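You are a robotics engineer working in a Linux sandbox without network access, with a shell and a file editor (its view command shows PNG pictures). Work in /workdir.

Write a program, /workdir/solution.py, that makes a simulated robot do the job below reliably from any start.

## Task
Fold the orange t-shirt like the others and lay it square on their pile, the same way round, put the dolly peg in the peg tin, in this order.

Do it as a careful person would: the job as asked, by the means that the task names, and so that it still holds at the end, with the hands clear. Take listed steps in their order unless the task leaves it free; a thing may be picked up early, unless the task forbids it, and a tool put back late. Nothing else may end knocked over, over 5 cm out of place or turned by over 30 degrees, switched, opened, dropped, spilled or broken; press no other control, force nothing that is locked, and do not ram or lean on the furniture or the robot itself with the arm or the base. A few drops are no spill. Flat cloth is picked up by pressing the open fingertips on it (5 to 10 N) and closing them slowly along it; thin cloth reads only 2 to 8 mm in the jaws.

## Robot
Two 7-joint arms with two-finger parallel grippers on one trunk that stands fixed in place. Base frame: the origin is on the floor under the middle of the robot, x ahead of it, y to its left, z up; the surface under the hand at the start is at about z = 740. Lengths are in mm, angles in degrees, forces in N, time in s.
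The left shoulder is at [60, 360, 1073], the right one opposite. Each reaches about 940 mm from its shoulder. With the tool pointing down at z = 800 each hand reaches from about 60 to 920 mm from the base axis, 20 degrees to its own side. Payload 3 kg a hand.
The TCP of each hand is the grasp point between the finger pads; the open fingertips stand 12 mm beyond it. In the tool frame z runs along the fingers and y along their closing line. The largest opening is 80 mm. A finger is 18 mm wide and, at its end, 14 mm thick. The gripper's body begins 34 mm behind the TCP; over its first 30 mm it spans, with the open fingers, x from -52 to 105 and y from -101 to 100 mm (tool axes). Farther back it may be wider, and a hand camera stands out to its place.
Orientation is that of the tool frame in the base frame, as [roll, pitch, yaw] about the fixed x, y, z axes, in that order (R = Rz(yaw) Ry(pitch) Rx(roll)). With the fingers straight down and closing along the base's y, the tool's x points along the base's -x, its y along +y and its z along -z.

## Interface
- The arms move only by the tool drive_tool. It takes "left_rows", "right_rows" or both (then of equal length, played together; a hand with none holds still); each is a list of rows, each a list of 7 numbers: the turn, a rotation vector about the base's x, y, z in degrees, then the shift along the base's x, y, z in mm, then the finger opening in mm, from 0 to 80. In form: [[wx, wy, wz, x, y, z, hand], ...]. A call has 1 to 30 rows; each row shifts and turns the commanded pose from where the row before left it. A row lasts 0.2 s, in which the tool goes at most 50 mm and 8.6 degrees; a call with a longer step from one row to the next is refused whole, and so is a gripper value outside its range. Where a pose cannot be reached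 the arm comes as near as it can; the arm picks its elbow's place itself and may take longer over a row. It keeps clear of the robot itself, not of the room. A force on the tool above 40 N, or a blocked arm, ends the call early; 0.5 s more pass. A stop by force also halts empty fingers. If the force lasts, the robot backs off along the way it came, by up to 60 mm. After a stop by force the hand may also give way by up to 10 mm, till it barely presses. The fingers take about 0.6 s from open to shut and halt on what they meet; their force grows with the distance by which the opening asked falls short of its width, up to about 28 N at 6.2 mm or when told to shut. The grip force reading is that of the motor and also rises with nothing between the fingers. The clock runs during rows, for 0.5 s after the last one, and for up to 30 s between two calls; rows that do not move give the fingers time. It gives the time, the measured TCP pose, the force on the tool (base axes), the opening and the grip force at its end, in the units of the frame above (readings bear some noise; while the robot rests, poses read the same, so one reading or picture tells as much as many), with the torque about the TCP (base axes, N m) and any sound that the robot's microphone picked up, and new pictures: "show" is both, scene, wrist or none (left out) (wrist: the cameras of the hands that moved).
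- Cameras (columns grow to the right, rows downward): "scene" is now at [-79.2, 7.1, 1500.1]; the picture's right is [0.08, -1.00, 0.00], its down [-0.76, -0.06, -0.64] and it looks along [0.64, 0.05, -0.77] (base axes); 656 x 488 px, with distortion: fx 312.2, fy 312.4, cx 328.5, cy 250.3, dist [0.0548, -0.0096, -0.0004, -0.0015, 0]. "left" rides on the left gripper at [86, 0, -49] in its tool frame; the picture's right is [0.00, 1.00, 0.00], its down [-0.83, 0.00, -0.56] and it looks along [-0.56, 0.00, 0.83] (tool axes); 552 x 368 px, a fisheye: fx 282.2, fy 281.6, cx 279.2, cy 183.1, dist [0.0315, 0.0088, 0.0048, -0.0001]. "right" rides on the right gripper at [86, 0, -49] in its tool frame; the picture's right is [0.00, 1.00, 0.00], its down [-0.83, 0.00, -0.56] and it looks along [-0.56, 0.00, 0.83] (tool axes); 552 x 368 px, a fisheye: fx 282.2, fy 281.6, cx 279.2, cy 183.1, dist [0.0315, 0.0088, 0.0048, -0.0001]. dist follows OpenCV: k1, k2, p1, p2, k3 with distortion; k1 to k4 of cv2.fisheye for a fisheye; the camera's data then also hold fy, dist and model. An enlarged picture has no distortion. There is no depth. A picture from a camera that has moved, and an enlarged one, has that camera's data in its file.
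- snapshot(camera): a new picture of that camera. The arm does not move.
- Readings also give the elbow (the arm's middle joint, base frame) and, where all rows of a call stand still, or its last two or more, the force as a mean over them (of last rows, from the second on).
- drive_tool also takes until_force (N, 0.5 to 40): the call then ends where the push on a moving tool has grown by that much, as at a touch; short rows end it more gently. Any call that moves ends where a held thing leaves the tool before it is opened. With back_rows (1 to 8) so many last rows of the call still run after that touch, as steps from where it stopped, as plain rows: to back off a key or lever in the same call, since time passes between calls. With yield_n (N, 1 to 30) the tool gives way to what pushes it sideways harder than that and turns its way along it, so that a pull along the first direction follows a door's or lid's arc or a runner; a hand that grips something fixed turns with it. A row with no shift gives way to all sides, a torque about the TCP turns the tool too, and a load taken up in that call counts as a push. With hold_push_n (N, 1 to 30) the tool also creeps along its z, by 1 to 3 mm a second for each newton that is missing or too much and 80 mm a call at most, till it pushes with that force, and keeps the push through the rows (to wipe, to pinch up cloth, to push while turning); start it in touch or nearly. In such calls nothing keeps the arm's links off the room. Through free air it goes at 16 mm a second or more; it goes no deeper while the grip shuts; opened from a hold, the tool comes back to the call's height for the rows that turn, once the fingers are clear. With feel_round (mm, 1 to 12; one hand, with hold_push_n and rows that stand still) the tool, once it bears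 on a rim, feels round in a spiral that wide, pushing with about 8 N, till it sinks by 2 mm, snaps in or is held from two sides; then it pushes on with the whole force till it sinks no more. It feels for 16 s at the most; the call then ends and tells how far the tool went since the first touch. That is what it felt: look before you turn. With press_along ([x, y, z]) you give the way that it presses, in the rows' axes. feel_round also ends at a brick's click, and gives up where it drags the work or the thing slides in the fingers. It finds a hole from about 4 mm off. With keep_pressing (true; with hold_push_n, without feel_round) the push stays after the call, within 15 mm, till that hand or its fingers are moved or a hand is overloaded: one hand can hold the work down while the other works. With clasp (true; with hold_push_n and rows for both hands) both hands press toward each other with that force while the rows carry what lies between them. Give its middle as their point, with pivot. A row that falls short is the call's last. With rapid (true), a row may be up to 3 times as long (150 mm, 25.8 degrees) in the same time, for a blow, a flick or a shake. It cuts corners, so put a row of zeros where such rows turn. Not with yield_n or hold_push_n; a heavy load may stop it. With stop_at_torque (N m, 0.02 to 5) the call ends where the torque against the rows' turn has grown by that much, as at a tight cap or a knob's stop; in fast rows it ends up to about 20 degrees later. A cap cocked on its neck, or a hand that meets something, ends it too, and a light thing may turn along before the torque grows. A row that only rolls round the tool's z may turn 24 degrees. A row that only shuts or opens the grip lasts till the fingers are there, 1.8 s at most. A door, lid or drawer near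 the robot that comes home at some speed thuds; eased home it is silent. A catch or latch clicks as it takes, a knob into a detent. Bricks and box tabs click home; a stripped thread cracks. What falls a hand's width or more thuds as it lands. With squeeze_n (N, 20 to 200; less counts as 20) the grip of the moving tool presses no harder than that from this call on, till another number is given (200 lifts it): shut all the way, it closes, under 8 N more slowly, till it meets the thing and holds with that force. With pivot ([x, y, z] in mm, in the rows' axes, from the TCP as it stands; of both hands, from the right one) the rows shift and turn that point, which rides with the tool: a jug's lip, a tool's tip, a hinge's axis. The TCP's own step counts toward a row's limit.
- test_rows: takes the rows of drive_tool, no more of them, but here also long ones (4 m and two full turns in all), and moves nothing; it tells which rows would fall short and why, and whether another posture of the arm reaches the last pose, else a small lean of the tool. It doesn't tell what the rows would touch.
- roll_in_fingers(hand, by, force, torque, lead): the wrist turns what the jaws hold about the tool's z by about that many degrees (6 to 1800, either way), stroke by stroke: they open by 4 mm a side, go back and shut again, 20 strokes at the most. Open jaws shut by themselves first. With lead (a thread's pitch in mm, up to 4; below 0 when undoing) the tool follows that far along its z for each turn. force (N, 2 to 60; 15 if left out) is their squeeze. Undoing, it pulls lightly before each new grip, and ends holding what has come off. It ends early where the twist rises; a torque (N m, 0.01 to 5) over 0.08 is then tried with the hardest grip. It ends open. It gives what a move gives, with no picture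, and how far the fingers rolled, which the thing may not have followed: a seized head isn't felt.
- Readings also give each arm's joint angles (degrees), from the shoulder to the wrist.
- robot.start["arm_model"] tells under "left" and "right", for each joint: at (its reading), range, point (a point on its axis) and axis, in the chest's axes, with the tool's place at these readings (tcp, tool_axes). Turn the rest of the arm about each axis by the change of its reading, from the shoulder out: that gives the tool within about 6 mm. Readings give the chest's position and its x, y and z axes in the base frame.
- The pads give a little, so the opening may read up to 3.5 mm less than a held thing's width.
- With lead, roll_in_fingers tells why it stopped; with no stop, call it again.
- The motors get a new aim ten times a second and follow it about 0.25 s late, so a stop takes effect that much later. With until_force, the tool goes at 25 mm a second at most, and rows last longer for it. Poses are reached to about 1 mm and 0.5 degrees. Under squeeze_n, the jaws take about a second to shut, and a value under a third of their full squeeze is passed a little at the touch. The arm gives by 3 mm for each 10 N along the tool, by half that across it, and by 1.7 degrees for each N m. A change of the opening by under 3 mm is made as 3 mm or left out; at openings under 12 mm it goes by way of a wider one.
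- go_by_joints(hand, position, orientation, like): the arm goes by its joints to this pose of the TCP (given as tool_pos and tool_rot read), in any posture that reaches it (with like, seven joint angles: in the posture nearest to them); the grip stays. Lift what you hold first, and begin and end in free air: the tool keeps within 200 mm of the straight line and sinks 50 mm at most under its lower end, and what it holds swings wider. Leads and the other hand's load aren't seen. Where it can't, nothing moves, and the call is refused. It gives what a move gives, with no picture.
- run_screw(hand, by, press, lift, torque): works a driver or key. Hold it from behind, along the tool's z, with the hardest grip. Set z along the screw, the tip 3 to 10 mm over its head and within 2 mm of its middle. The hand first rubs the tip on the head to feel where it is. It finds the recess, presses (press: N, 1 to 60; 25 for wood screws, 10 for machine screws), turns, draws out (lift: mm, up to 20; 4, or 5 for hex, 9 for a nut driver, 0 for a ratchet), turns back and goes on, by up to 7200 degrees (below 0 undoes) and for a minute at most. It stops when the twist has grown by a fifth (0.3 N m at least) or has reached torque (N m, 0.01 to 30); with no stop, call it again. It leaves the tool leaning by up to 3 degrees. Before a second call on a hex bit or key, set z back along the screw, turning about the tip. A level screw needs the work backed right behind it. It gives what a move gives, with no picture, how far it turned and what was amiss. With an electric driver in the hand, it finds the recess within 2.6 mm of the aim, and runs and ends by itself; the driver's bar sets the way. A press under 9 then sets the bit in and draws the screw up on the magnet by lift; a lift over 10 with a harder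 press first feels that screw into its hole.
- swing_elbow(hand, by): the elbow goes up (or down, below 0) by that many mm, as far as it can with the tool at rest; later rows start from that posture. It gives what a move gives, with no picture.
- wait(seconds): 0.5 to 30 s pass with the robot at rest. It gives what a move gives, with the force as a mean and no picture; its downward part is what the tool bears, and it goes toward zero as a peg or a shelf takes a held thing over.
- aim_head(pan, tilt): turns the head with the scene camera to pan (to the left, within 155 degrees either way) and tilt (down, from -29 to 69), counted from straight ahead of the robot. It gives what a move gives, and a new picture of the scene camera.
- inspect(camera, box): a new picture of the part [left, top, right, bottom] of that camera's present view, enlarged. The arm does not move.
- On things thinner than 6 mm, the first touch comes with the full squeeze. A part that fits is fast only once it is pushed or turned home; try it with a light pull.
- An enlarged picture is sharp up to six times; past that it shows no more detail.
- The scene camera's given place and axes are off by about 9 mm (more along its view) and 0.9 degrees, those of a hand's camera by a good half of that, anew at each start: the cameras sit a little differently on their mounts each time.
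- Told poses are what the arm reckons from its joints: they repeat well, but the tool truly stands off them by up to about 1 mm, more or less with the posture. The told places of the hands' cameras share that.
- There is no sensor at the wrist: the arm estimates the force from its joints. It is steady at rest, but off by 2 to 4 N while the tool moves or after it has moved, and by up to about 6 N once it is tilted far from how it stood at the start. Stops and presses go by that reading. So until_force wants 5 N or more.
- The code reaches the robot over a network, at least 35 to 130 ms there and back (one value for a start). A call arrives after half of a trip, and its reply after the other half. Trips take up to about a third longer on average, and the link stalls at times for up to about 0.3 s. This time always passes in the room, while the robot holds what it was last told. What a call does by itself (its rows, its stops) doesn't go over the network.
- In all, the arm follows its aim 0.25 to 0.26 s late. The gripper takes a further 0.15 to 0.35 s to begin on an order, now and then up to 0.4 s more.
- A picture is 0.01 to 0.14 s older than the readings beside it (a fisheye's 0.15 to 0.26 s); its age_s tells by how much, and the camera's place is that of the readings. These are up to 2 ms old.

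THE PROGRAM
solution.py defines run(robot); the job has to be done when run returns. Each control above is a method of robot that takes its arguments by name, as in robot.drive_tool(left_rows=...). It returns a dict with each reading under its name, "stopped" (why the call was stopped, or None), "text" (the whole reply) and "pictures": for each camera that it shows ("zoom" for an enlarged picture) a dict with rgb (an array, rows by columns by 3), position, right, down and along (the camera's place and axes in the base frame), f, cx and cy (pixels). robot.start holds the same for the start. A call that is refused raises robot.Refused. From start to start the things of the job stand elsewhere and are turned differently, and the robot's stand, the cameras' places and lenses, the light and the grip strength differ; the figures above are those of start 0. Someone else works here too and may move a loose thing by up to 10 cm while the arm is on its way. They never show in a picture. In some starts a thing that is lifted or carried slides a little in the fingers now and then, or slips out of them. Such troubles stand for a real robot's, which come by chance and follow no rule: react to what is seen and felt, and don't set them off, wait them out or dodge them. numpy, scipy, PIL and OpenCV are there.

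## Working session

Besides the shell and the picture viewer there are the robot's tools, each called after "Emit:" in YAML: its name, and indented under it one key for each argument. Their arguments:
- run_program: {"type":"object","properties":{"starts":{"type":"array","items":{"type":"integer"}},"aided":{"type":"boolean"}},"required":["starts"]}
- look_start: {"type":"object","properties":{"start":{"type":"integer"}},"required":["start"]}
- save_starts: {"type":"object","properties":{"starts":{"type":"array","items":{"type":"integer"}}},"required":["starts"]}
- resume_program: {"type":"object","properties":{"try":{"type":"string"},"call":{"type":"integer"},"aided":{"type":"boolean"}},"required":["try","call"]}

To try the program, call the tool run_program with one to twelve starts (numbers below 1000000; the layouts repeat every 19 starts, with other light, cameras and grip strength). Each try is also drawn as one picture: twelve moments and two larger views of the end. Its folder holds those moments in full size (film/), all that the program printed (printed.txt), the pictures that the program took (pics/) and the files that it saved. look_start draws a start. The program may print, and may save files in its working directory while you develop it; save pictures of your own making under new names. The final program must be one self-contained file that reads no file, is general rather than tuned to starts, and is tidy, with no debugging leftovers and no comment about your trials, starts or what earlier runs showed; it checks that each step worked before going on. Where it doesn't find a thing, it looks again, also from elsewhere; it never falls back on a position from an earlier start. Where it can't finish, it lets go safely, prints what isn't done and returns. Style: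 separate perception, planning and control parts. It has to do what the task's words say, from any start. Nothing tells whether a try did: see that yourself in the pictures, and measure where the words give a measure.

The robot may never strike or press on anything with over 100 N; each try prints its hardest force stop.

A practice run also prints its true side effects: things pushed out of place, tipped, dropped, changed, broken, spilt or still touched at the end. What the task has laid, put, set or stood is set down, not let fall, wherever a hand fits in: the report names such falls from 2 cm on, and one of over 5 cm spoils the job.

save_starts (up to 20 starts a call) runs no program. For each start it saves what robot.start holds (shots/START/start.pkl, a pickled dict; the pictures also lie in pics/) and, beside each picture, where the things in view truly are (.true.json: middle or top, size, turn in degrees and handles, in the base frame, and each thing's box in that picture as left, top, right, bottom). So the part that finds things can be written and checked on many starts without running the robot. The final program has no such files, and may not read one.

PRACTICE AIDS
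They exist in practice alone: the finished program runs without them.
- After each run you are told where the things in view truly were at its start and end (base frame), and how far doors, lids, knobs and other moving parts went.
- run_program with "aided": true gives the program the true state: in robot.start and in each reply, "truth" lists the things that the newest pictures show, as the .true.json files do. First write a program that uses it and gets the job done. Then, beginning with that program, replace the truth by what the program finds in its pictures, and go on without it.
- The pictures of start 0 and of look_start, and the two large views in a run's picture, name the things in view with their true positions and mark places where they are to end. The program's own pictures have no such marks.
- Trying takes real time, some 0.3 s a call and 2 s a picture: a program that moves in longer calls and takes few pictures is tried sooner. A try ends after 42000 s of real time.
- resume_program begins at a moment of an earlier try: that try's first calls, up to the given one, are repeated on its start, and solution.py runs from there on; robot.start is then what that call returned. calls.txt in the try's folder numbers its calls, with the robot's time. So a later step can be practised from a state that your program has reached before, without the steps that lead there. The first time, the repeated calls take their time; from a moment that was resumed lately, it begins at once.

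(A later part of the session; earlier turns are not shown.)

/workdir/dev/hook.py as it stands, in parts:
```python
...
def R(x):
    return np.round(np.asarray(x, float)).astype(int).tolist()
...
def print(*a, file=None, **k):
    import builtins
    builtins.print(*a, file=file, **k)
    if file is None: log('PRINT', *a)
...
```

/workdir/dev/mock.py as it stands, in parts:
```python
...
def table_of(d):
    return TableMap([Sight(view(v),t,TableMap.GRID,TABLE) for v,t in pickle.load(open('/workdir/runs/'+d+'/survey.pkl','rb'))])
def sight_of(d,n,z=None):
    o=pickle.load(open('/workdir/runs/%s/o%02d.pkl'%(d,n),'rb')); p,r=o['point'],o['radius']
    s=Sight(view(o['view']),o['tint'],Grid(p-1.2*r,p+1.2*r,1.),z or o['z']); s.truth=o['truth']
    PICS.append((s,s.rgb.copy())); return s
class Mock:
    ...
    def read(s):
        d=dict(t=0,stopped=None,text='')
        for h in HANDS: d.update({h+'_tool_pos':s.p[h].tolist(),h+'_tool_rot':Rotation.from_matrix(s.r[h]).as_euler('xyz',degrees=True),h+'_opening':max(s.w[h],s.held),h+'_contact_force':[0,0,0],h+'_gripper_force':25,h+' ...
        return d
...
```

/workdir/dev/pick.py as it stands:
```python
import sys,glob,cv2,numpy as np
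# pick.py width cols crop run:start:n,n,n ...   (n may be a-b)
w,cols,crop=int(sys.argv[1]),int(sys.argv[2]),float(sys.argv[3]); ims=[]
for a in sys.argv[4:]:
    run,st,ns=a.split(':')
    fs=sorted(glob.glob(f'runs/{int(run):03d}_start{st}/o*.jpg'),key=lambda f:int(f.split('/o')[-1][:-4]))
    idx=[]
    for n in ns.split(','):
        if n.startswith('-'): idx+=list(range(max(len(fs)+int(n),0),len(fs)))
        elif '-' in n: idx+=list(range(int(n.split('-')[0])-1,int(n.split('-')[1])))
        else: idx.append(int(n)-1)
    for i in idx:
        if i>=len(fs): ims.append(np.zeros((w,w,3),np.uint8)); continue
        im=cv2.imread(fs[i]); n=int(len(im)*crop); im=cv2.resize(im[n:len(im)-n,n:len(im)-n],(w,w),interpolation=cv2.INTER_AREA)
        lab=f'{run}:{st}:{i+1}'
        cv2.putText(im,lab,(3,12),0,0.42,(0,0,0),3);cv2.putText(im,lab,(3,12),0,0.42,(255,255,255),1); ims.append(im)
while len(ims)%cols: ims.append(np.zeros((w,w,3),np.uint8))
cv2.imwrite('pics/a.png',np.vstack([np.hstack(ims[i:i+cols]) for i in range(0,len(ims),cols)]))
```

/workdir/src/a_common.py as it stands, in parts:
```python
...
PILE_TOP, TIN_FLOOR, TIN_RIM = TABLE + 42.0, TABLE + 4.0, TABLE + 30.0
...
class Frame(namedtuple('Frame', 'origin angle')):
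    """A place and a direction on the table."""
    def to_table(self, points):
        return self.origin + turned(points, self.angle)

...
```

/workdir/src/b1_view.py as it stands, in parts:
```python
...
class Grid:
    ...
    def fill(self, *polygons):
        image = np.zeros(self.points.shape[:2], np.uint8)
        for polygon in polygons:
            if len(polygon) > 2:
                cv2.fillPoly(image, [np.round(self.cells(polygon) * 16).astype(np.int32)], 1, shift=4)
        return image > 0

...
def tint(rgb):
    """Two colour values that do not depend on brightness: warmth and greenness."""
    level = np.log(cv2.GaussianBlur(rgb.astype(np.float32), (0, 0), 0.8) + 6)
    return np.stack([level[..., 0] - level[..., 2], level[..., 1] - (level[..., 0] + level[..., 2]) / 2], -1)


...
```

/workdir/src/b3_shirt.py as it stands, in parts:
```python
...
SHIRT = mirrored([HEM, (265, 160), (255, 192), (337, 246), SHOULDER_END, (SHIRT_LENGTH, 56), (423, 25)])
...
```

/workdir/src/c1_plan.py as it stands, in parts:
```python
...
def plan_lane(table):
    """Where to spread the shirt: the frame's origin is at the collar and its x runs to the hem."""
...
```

```bash
cd /workdir && python dev/pick.py 520 3 0.14 29:190:6-11; grep "LOOK\|SIDES\|pinch.pinch \|turn_over" runs/029_start190/log.txt | sed -n '9,40p' | cut -c1-170 | grep -v travel
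```

```text
LOOK 6 call 70 [[756, 137, 750], [754, -170, 745], [480, -170, 761], [447, 116, 741]] [336, -34, 742] 0.87 768.0
  SIDES [330, -33] 2.1 [[149, 176, 179, 155, 159], [152, 200, 155, 153, 154]] ([410, 161], [406, 46])
t=168/659 turn_over.pinch.pinch l[736, 122, 754, -13, 0, 2] f[0, 1, 6] w2.2 g40 
t=170/672 fold_sides.turn_over.carry l[733, 26, 775, 2, 1, -10] f[1, 0, 2] w2.2 g40 
t=171/679 fold_sides.turn_over.release l[733, 27, 775, 2, 1, -10] f[0, 0, 2] w25.3 g0 
t=172/685 fold_sides.turn_over.release l[734, 3, 842, 2, 1, -10] f[1, 1, 0] w25.3 g0 
LOOK 7 call 82 [[747, 16, 754], [756, -167, 744], [484, -169, 761], [448, 116, 741]] [337, -32, 742] 0.8 778.0
  SIDES [332, -31] 2.2 [[146, 168, 159, 111, 102], [150, 199, 156, 154, 154]] ([125, 168], [125, 36])
t=189/723 turn_over.pinch.pinch r[448, 121, 759, 48, -1, 1] f[0, 3, 5] w2.6 g26 
t=191/746 fold_sides.turn_over.carry r[455, 8, 776, 2, 1, -10] f[0, 0, 1] w2.6 g26 
t=192/754 fold_sides.turn_over.release r[455, 8, 775, 2, 1, -10] f[1, 0, 1] w25.3 g0 
t=194/761 fold_sides.turn_over.release r[457, -17, 843, 2, 1, -10] f[0, -1, -2] w25.3 g0 
LOOK 8 call 92 [[739, 15, 750], [756, -167, 744], [484, -169, 761], [458, 35, 769]] [337, -33, 742] 0.71 785.0
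  SIDES [334, -33] 2.4 [[91, 91, 98, 102, 102], [149, 199, 155, 154, 154]] None
  SIDES [334, -33] 4.1 [[89, 87, 92, 92, 92], [153, 208, 160, 163, 165]] ([391, -164], [407, -46])
t=205/792 turn_over.pinch.pinch r[734, -149, 755, 4, 0, -2] f[1, -4, 7] w2.6 g40 
t=207/812 fold_sides.turn_over.carry r[741, -50, 773, 4, 0, 10] f[-1, 0, 0] w2.6 g40 
t=208/821 fold_sides.turn_over.release r[741, -49, 774, 4, 0, 10] f[0, 0, -1] w25.3 g0 
t=210/829 fold_sides.turn_over.release r[740, -26, 842, 4, 0, 10] f[0, 1, 1] w25.3 g0 
LOOK 9 call 102 [[747, 20, 750], [757, -47, 770], [508, -144, 761], [461, 34, 770]] [342, -39, 742] 0.6 785.0
  SIDES [338, -41] 5.5 [[92, 91, 95, 93, 93], [141, 167, 177, 99, 80]] ([132, -165], [132, -39])
t=222/869 turn_over.pinch.pinch r[488, -172, 757, 50, 1, -1] f[1, -3, 5] w5.1 g40 
t=224/904 fold_sides.turn_over.carry r[472, -66, 775, 6, -1, 10] f[0, -2, 2] w4.8 g40 
t=226/920 fold_sides.turn_over.release r[472, -66, 775, 6, -1, 10] f[-1, -2, 1] w25.0 g0 
t=227/932 fold_sides.turn_over.release r[470, -43, 843, 6, -1, 10] f[0, 1, -1] w25.0 g0 
LOOK 10 call 112 [[747, 19, 750], [766, -100, 753], [506, -49, 762], [461, 34, 770]] [344, -41, 742] 0.53 787.0
  SIDES [342, -42] 5.9 [[93, 92, 95, 93, 92], [94, 85, 86, 104, 107]] None
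t=244/985 pinch_both.pinch.pinch l[376, 36, 756, -87, -2, 0] f[-2, -1, 8] w3.8 g11 r[382, -112, 755, 93, -2, 0] f[-2, 0, 8] w2.6 g40 
LOOK 11 call 124 [[747, 23, 749], [772, -95, 748], [630, -70, 745], [638, 60, 755]] [803, -11, 749] 0.3 804.0
LOOK 12 call 127 [[747, 23, 749], [772, -95, 748], [630, -70, 745], [638, 60, 755]] [803, -11, 749] 0.3 804.0
LOOK 13 call 135 [[544, -34, 749], [572, -149, 750], [428, -129, 745], [433, 4, 754]] [596, -71, 742] 0.3 804.0
LOOK 14 call 143 [[544, -34, 749], [572, -149, 750], [428, -129, 745], [433, 4, 754]] [596, -71, 742] 0.3 804.0
```

View /workdir/pics/a.png

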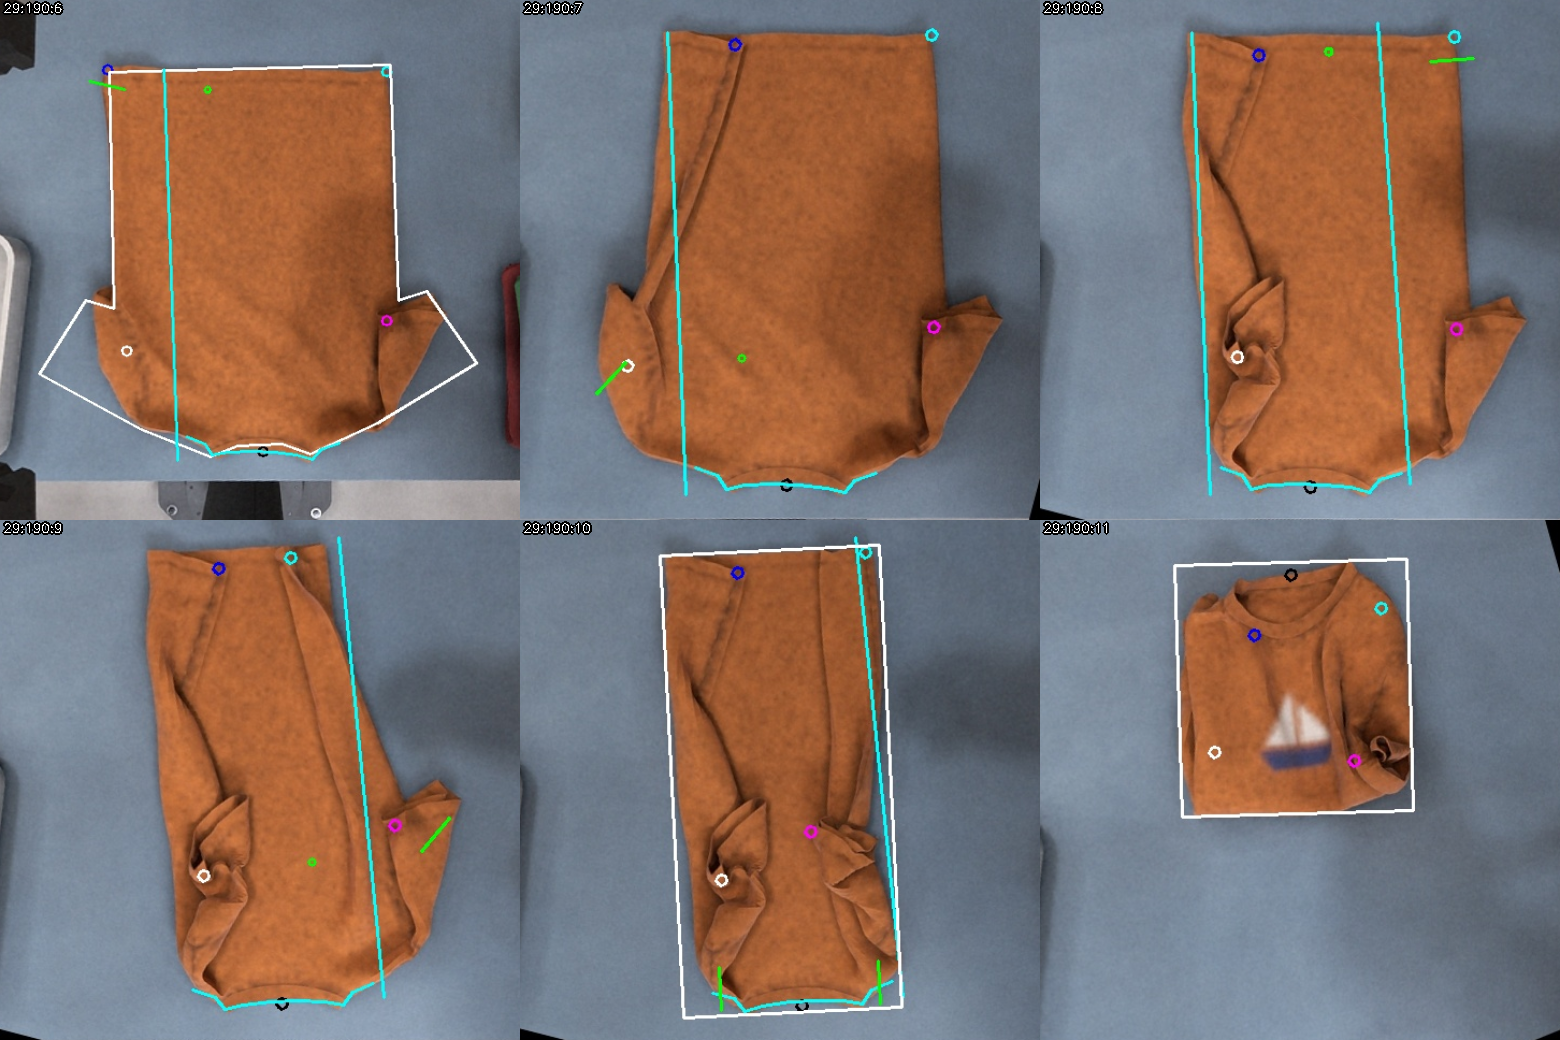

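```bash
cd /workdir && for s in 206 199 195; do echo == $s; sed -n '/^STACKED/,$p' runs/029_start$s/log.txt | grep -v "COLLAR\|^  File\|^    \|Traceback" | sed 's/\[\[.*\]\] \[/[/' | cut -c1-230 | sed 's/^t=[0-9]*\/[0-9]* //' ; done; tail -12 runs/029_start206/calls.txt | cut -c1-400
```

```text
== 206
STACKED
  SLAB [658, -541] 65.4 [141, 110] 0.920
look.look.travel r[716, -541, 1000, 0, 24, 0] f[-2, -2, 1] w80.1 g0 
LOOK 19 call 183 [506, -678, 779] 0.3 822.0
  SLAB [655, -534] 66.0 [130, 101] 0.973
look.look.travel l[713, 0, 1001, -105, -6, -23] f[0, 0, 4] w80.1 g0 
LOOK 20 call 187 [506, -678, 779] 0.3 822.0
take.travel r[723, 54, 753, 66, 0, 0] f[0, 0, 2] w40.0 g0 
_run_module_as_main._run_code.take r[723, 54, 753, 66, 0, 0] f[0, 0, 2] w15.0 g34 
put.carry r[656, -533, 771, 66, 0, 0] f[0, -1, 1] w15.0 g34 
put r[655, -534, 758, 66, 0, 0] f[0, -1, 1] w15.0 g34 
_run_module_as_main._run_code.put r[654, -533, 822, 66, 0, 0] f[0, -2, 0] w29.9 g0 
look.travel.rise r[655, -533, 980, 66, 0, 0] f[0, -1, 1] w79.4 g0 
look.look.travel r[684, -483, 1000, 60, 12, 21] f[0, -1, 2] w79.4 g0 
LOOK 21 call 198 [506, -678, 779] 0.3 822.0
  SLAB [654, -532] 65.9 [130, 100] 0.971
== 199
STACKED
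  SLAB [667, -277] 124.4 [139, 110] 0.882
look.look.travel r[726, -276, 1000, 0, 24, 0] f[1, 0, 1] w80.2 g0 
LOOK 16 call 160 [510, -300, 784] 0.27 825.0
  SLAB [659, -276] 125.5 [130, 100] 0.973
look.look.travel l[764, 317, 1000, -45, 17, -17] f[0, 1, -2] w80.2 g0 
LOOK 17 call 164 [510, -300, 784] 0.27 825.0
take.travel l[719, 357, 754, -79, 0, 0] f[1, 1, -1] w39.9 g0 
_run_module_as_main._run_code.take l[719, 357, 753, -79, 0, 0] f[1, 1, -2] w14.8 g26 
put.carry l[530, 179, 765, -90, 0, 0] f[0, 1, 0] w14.8 g27 
put l[530, 179, 754, -90, 0, 0] f[1, 0, 1] w14.8 g26 
_run_module_as_main._run_code.put l[530, 180, 818, -90, 0, 0] f[0, 0, -2] w30.0 g0 
look.travel.rise l[530, 180, 981, -90, 0, 0] f[0, 0, -2] w30.0 g0 
look.look.travel r[700, -235, 1001, 45, 17, 17] f[0, 1, 2] w80.2 g0 
LOOK 18 call 175 [510, -300, 784] 0.27 825.0
  SLAB [658, -276] 125.6 [130, 100] 0.972
look.look.travel l[572, 138, 1000, -45, 17, -17] f[0, 1, 0] w80.2 g0 
LOOK 19 call 179 [510, -300, 784] 0.27 825.0
take.travel r[531, 180, 753, 90, 0, 0] f[0, 0, 2] w39.9 g0 
_run_module_as_main._run_code.take r[531, 180, 753, 90, 0, 0] f[0, 0, 2] w14.8 g27 
put.carry r[607, -95, 794, 112, 0, 0] f[1, -1, 0] w0.0 g21 stopped in row 9 (right hand): the held thing left the tool; the commanded pose is now the measured one
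PRINT setback stopped in row 9 (right hand): the held thing left the tool; the commanded pose is now the measured one
<run_path>.Setback: stopped in row 9 (right hand): the held thing left the tool; the commanded pose is now the measured one

== 195
STACKED
  SLAB [632, -461] 77.6 [141, 109] 0.875
look.look.travel r[691, -461, 1000, 0, 24, 0] f[0, 0, 0] w79.7 g0 
LOOK 18 call 169 [414, -490, 806] 0.31 828.0
  SLAB [629, -455] 80.0 [130, 100] 0.974
look.look.travel l[643, 96, 1000, -45, 17, -17] f[0, 1, 1] w79.7 g0 
LOOK 19 call 173 [414, -490, 806] 0.31 828.0
take.travel r[602, 136, 756, 61, 5, -3] f[1, 1, 1] w39.7 g0 
_run_module_as_main._run_code.take r[603, 136, 756, 61, 5, -3] f[1, 1, 1] w14.9 g34 
put.carry r[628, -456, 771, 80, 0, 0] f[0, 0, 0] w14.8 g34 
put r[629, -455, 758, 80, 0, 0] f[1, 0, -1] w14.8 g34 stopped in row 3 (right hand): the force on the tool changed by as much as was asked; the commanded pose now l
_run_module_as_main._run_code.put r[628, -455, 823, 80, 0, 0] f[0, 0, 0] w29.8 g0 
look.travel.rise r[629, -455, 980, 80, 1, 0] f[-1, -1, -2] w79.6 g0 
look.look.travel r[645, -399, 1001, 75, 6, 23] f[-1, 0, -1] w79.6 g0 
LOOK 20 call 184 [414, -490, 806] 0.31 828.0
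  SLAB [628, -454] 79.5 [131, 101] 0.960
look.look.travel r[644, -398, 1000, 75, 6, 23] f[0, -1, 0] w79.6 g0 
LOOK 21 call 186 [414, -490, 806] 0.31 828.0
PRINT setback the dolly peg is not in sight
<run_path>.Setback: the dolly peg is not in sight

187 375.1 s inspect
188 378.9 s go_by_joints
189 382.4 s go_by_joints
190 384.4 s drive_tool
191 385.8 s drive_tool
192 392.1 s drive_tool
193 393.3 s drive_tool
194 395.1 s drive_tool
195 397.3 s drive_tool
196 398.6 s go_by_joints
197 399.8 s drive_tool
198 399.9 s inspect
```

```bash
cd /workdir && grep -B6 -A4 "811, -428" runs/029_start206/log.txt | sed 's/\[\[.*\]\] \[/[/' | cut -c1-260; python - <<'E'
import pickle,glob
seen={}
for f in sorted(glob.glob('runs/029_start206/o*.pkl')):
    for t in pickle.load(open(f,'rb'))['truth'] or []:
        if 'brick' not in t['name'] and 'orange' not in t['name'] and 'centre' in t: seen.setdefault(t['name'],t)
for t in seen.values(): print({k:v for k,v in t.items() if k!='box'})
E
python - <<'E'
import json,glob,collections
# things per layout
for s in range(19):
    th={}
    for f in glob.glob(f'/workdir/shots/{s}/pics/*.true.json'):
        for t in json.load(open(f))['things']:
            if 'brick' in t['name']: continue
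            th.setdefault(t['name'],t)
    print(s,'; '.join('%s %s'%(n[:14],[int(v) for v in (t.get('centre') or t.get('top'))[:2]])+(' h%d'%(t['foot_top_z'][1]-740) if 'foot_top_z' in t and t['foot_top_z'][1]>795 else '') for n,t in th.items() if 'orange' not in n))
E
python dev/pick.py 400 3 0.0 29:195:20 29:206:21 29:206:4
```

```text
t=98/360 take_tip.pinch.pinch l[530, -191, 754, 17, -1, 2] f[0, 4, 10] w2.9 g26 
t=102/386 lay.stretch.carry l[307, -147, 1215, 28, 0, 0] f[0, 1, -1] w2.9 g26 r[446, -504, 1219, 69, 0, 0] f[0, 0, 0] w2.2 g34 
t=105/409 lay.stretch.carry l[284, -84, 1221, 28, 0, 0] f[0, -1, -1] w2.9 g26 r[472, -570, 1221, 69, 0, 0] f[-2, 3, 1] w2.2 g34 
t=109/437 hang_by_far_ends.lay.carry l[610, 34, 773, 28, 0, 0] f[-2, 2, 2] w2.9 g26 r[790, -436, 772, 69, 0, 0] f[-2, 0, 1] w2.2 g34 
t=110/447 hang_by_far_ends.lay.release l[610, 34, 772, 28, 0, 0] f[-2, 1, 0] w27.7 g0 r[789, -437, 773, 69, 0, 0] f[-1, 0, 1] w28.2 g0 
t=111/456 hang_by_far_ends.lay.release l[633, 42, 840, 28, 0, 0] f[0, 0, 2] w27.7 g0 r[811, -429, 839, 69, 0, 0] f[0, -2, 0] w28.2 g0 
t=113/458 look.travel.rise l[632, 43, 976, 28, 0, 0] f[1, 2, 0] w27.7 g0 r[811, -428, 980, 69, -1, 0] f[-1, 0, 1] w79.6 g0 stopped in row 4 (right hand): the force on the tool passed its limit at 40 N (the readings are from after the
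PRINT Setback: stopped in row 4 (right hand): the force on the tool passed its limit at 40 N (the readings are from after the stop); the commanded pose is now the measured one
t=120/463 look.look.travel r[558, -206, 1180, 75, 6, 23] f[-1, 0, 0] w79.6 g0 
LOOK 5 call 55 [558, -389, 742] 0.64 784.0
  LANE [340, -340] 21.0
{'name': 'dolly peg', 'centre': [722.0, 54.0, 748.0], 'size': [100.0, 16.0, 16.0], 'yaw': -114.0, 'tilt': 0, 'foot_top_z': [740.0, 756.0]}
{'name': 'grey base plate', 'centre': [401.0, 627.0, 745.0], 'size': [192.0, 96.0, 11.0], 'yaw': 90.0, 'tilt': 0, 'foot_top_z': [740.0, 751.0]}
{'name': 'folded green t-shirt', 'centre': [388.0, -663.0, 771.0], 'size': [189.0, 229.0, 21.0], 'yaw': -90.0, 'tilt': 0, 'foot_top_z': [761.0, 782.0]}
{'name': 'folded red t-shirt', 'centre': [398.0, -659.0, 750.0], 'size': [189.0, 229.0, 21.0], 'yaw': -92.0, 'tilt': 0, 'foot_top_z': [738.0, 762.0]}
{'name': 'shallow laundry basket', 'centre': [434.0, 104.0, 765.0], 'size': [235.0, 245.0, 50.0], 'yaw': -118.0, 'tilt': 0, 'foot_top_z': [740.0, 790.0]}
{'name': 'peg tin', 'centre': [652.0, -534.0, 755.0], 'size': [130.0, 100.0, 30.0], 'yaw': -114.0, 'tilt': 0, 'foot_top_z': [740.0, 770.0]}
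{'name': 'leaflet', 'centre': [936.0, -425.0, 873.0], 'size': [420.0, 193.0, 265.0], 'yaw': 90.0, 'tilt': 0, 'foot_top_z': [740.0, 1005.0]}
{'name': 'candle', 'centre': [1070.0, -14.0, 786.0], 'size': [14.0, 14.0, 80.0], 'yaw': 90.0, 'tilt': 0, 'foot_top_z': [746.0, 826.0]}
{'name': 'long spindle', 'centre': [1090.0, -66.0, 835.0], 'size': [12.0, 12.0, 178.0], 'yaw': 90.0, 'tilt': 0, 'foot_top_z': [746.0, 924.0]}
0 dolly peg [739, 318]; peg tin [719, -389]; shallow laundr [461, 349]
1 dolly peg [697, 242]; peg tin [655, -455]; shallow laundr [438, 210]; leaflet [724, 665] h265
2 dolly peg [740, 235]; peg tin [815, -405]; shallow laundr [582, 403]; folded green t [545, -406]; folded red t-s [555, -405]
3 dolly peg [774, 2]; peg tin [745, -639]; shallow laundr [488, 73]; leaflet [774, 515] h265
4 dolly peg [650, -79]; peg tin [698, -649]; shallow laundr [411, 41]; folded green t [401, -739]; folded red t-s [412, -734]
5 dolly peg [602, 137]; peg tin [629, -454]; leaflet [936, -325] h265; shallow laundr [407, 195]
6 dolly peg [760, 419]; peg tin [856, -358]; shallow laundr [553, 399]
7 dolly peg [803, 255]; peg tin [763, -512]; shallow laundr [531, 204]; leaflet [824, 665] h265
8 dolly peg [754, 283]; peg tin [770, -360]; shallow laundr [488, 330]
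9 dolly peg [718, 358]; peg tin [659, -276]; shallow laundr [494, 472]; leaflet [936, -75] h265; folded green t [393, -287]
10 dolly peg [760, 307]; peg tin [864, -400]; shallow laundr [555, 341]; folded green t [540, -413]; folded red t-s [550, -409]
11 dolly peg [762, 455]; peg tin [744, -221]; shallow laundr [540, 461]; leaflet [986, -75] h265
12 dolly peg [714, 369]; peg tin [672, -351]; shallow laundr [460, 433]; leaflet [936, -125] h265
13 dolly peg [608, 197]; peg tin [681, -466]; shallow laundr [408, 301]
14 dolly peg [734, 360]; peg tin [705, -448]; shallow laundr [500, 403]; folded green t [443, -421]; folded red t-s [454, -415]
15 dolly peg [736, 169]; peg tin [693, -548]; shallow laundr [529, 164]
16 dolly peg [722, 54]; peg tin [653, -534]; shallow laundr [434, 104]
17 dolly peg [681, 451]; peg tin [669, -223]; shallow laundr [403, 433]
18 dolly peg [700, 282]; peg tin [784, -487]; shallow laundr [511, 325]
```

View /workdir/pics/a.png

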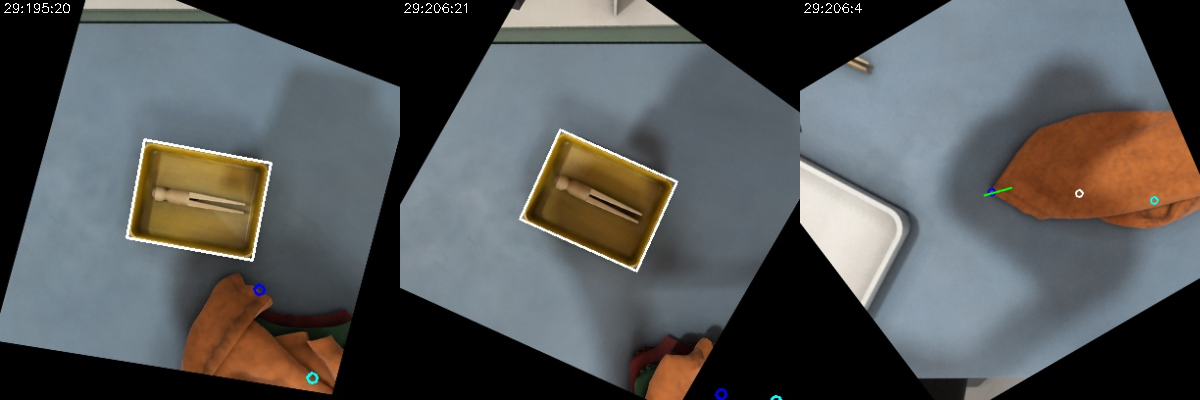

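```bash
cd /workdir && cat > /tmp/q.py <<'E'
exec(open('/workdir/dev/mock.py').read())
ims=[]
for s in (190,193,195,199,200,206):
    t=table_of(f'029_start{s}'); p=t.GRID.points[t.top]; l=plan_lane(t)
    row=t.GRID.points[t.top&(np.abs(t.GRID.points[...,1]+200)<2)]
    print(s,p.min(0),p.max(0),row[:,0].min(),row[:,0].max(),l, R(l.to_table([(435,158),(435,-158)])))
    im=np.median([np.where(x.seen[...,None],x.rgb,np.nan) for x in t.sights],0) if 0 else np.nan_to_num(np.nanmedian([np.where(x.seen[...,None],x.rgb,np.nan) for x in t.sights],0)).astype(np.uint8)
    im=np.ascontiguousarray(im)
    for m,c in ((t.top,(255,255,255)),(t.things,(255,0,0)),(t.GRID.fill(l.to_table(SHIRT*(-1,1)+(435,0))),(0,255,0))):
        cv2.drawContours(im,cv2.findContours(m.astype(np.uint8),cv2.RETR_LIST,cv2.CHAIN_APPROX_NONE)[0],-1,c,1)
    ims.append(im.transpose(1,0,2)[::-1,::-1,::-1])
cv2.imwrite('/workdir/pics/a.png',np.vstack([np.hstack(ims[i:i+2]) for i in (0,2,4)]))
E
python /tmp/q.py 2>&1 | grep -v Warn
```

```text
  im=np.median([np.where(x.seen[...,None],x.rgb,np.nan) for x in t.sights],0) if 0 else np.nan_to_num(np.nanmedian([np.where(x.seen[...,None],x.rgb,np.nan) for x in t.sights],0)).astype(np.uint8)
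190 [ 300. -549.] [882. 897.] 300.0 882.0 Frame(origin=array([330., -30.]), angle=0.0) [[765, 128], [765, -188]]
193 [ 300. -855.] [888. 897.] 300.0 885.0 Frame(origin=array([ 340., -370.]), angle=21.0) [[689, -67], [803, -362]]
195 [ 249. -699.] [828. 897.] 249.0 828.0 Frame(origin=array([ 340., -210.]), angle=15.0) [[719, 55], [801, -250]]
199 [ 249. -450.] [831. 897.] 249.0 831.0 Frame(origin=array([300.,  70.]), angle=0.0) [[735, 228], [735, -88]]
200 [ 396. -558.] [981. 897.] 396.0 981.0 Frame(origin=array([420., -50.]), angle=3.0) [[846, 131], [863, -185]]
206 [ 249. -801.] [831. 897.] 252.0 831.0 Frame(origin=array([ 330., -360.]), angle=27.0) [[646, -22], [789, -303]]
```

View /workdir/pics/a.png

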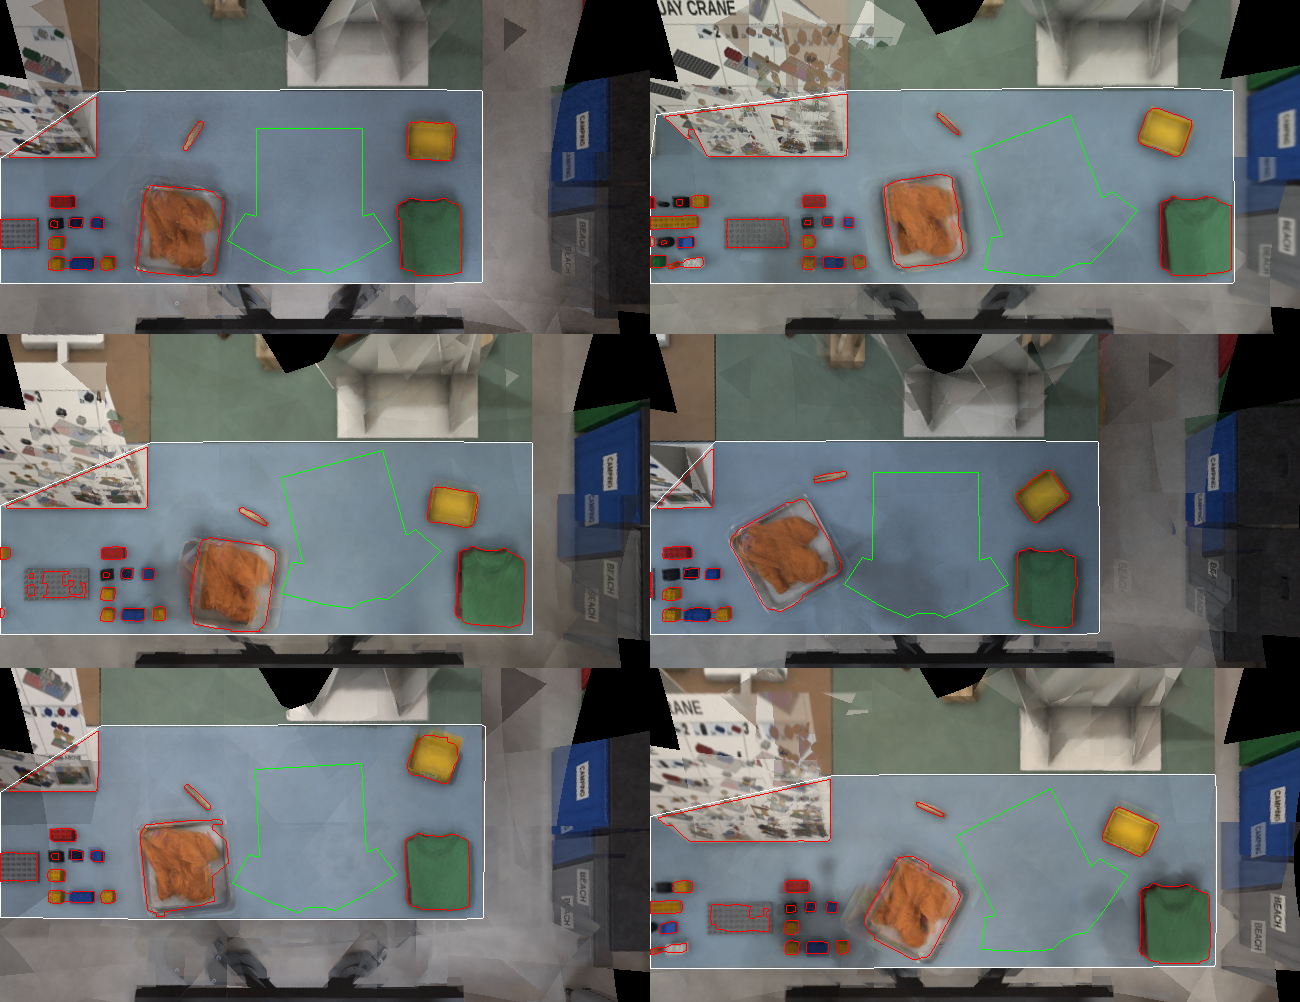

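```bash
cd /workdir && cat > /tmp/q.py <<'E'
exec(open('/workdir/dev/mock.py').read())
rows=[]
for s in (190,193,195,200,206):
    d=f'029_start{s}'; n=len(glob.glob(f'/workdir/runs/{d}/o*.pkl')); n=20 if s==195 else n
    x=sight_of(d,n,TIN_FLOOR+8); t=tint(x.rgb)-x.table_tint
    c=slice(104,304); g=lambda a,lo,hi: np.dstack([np.clip((a-lo)/(hi-lo)*255,0,255).astype(np.uint8)]*3)
    rows.append(np.vstack([x.rgb[c,c,::-1],g(t[c,c,0],0,2.5),g(t[c,c,1],-.1,.6),np.dstack([x.wood*255,x.yellow*255,x.orange*255]).astype(np.uint8)[c,c]]))
    p=[q for q in x.truth if q['name']=='dolly peg'][0]; f=Frame(np.array(p['centre'][:2]),p['yaw'])
    print(s,[np.round([x.grid.read(t[...,k],f.to_table(np.array([q],float)))[0] for k in (0,1)],2).tolist() for q in ((30,0),(-30,0),(0,25),(0,-25))])
cv2.imwrite('/workdir/pics/a.png',np.hstack(rows))
E
python /tmp/q.py 2>&1 | sed 's/0000[0-9]*//g;s/9999[0-9]*//g'; ls runs/*/survey.pkl | sed 's/.*runs.//;s/.survey.pkl//' | tr '\n' ' '
```

```text
190 [[0.87, 0.15], [0.72, 0.03], [1.24, 0.23], [1.32, 0.31]]
193 [[1.08, 0.18], [0.72, 0.03], [1.15, 0.21], [1.11, 0.20]]
195 [[0.62, 0.07], [0.68, 0.05], [1.0, 0.2], [1.14, 0.25]]
200 [[0.85, 0.14], [0.70, 0.05], [1.2, 0.27], [1.01, 0.20]]
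206 [[1.35, 0.17], [0.77, 0.03], [1.50, 0.33], [1.34, 0.25]]
020_start0 020_start10 020_start15 020_start2 020_start3 020_start4 020_start8 020_start9 025_start0 025_start1 025_start10 025_start13 025_start16 025_start3 025_start6 025_start9 026_start0 026_start1 026_start10 026_start13 026_start16 026_start3 026_start9 028_start0 028_start1 028_start10 028_start16 028_start3 028_start9 029_start190 029_start193 029_start195 029_start199 029_start200 029_start206 
```

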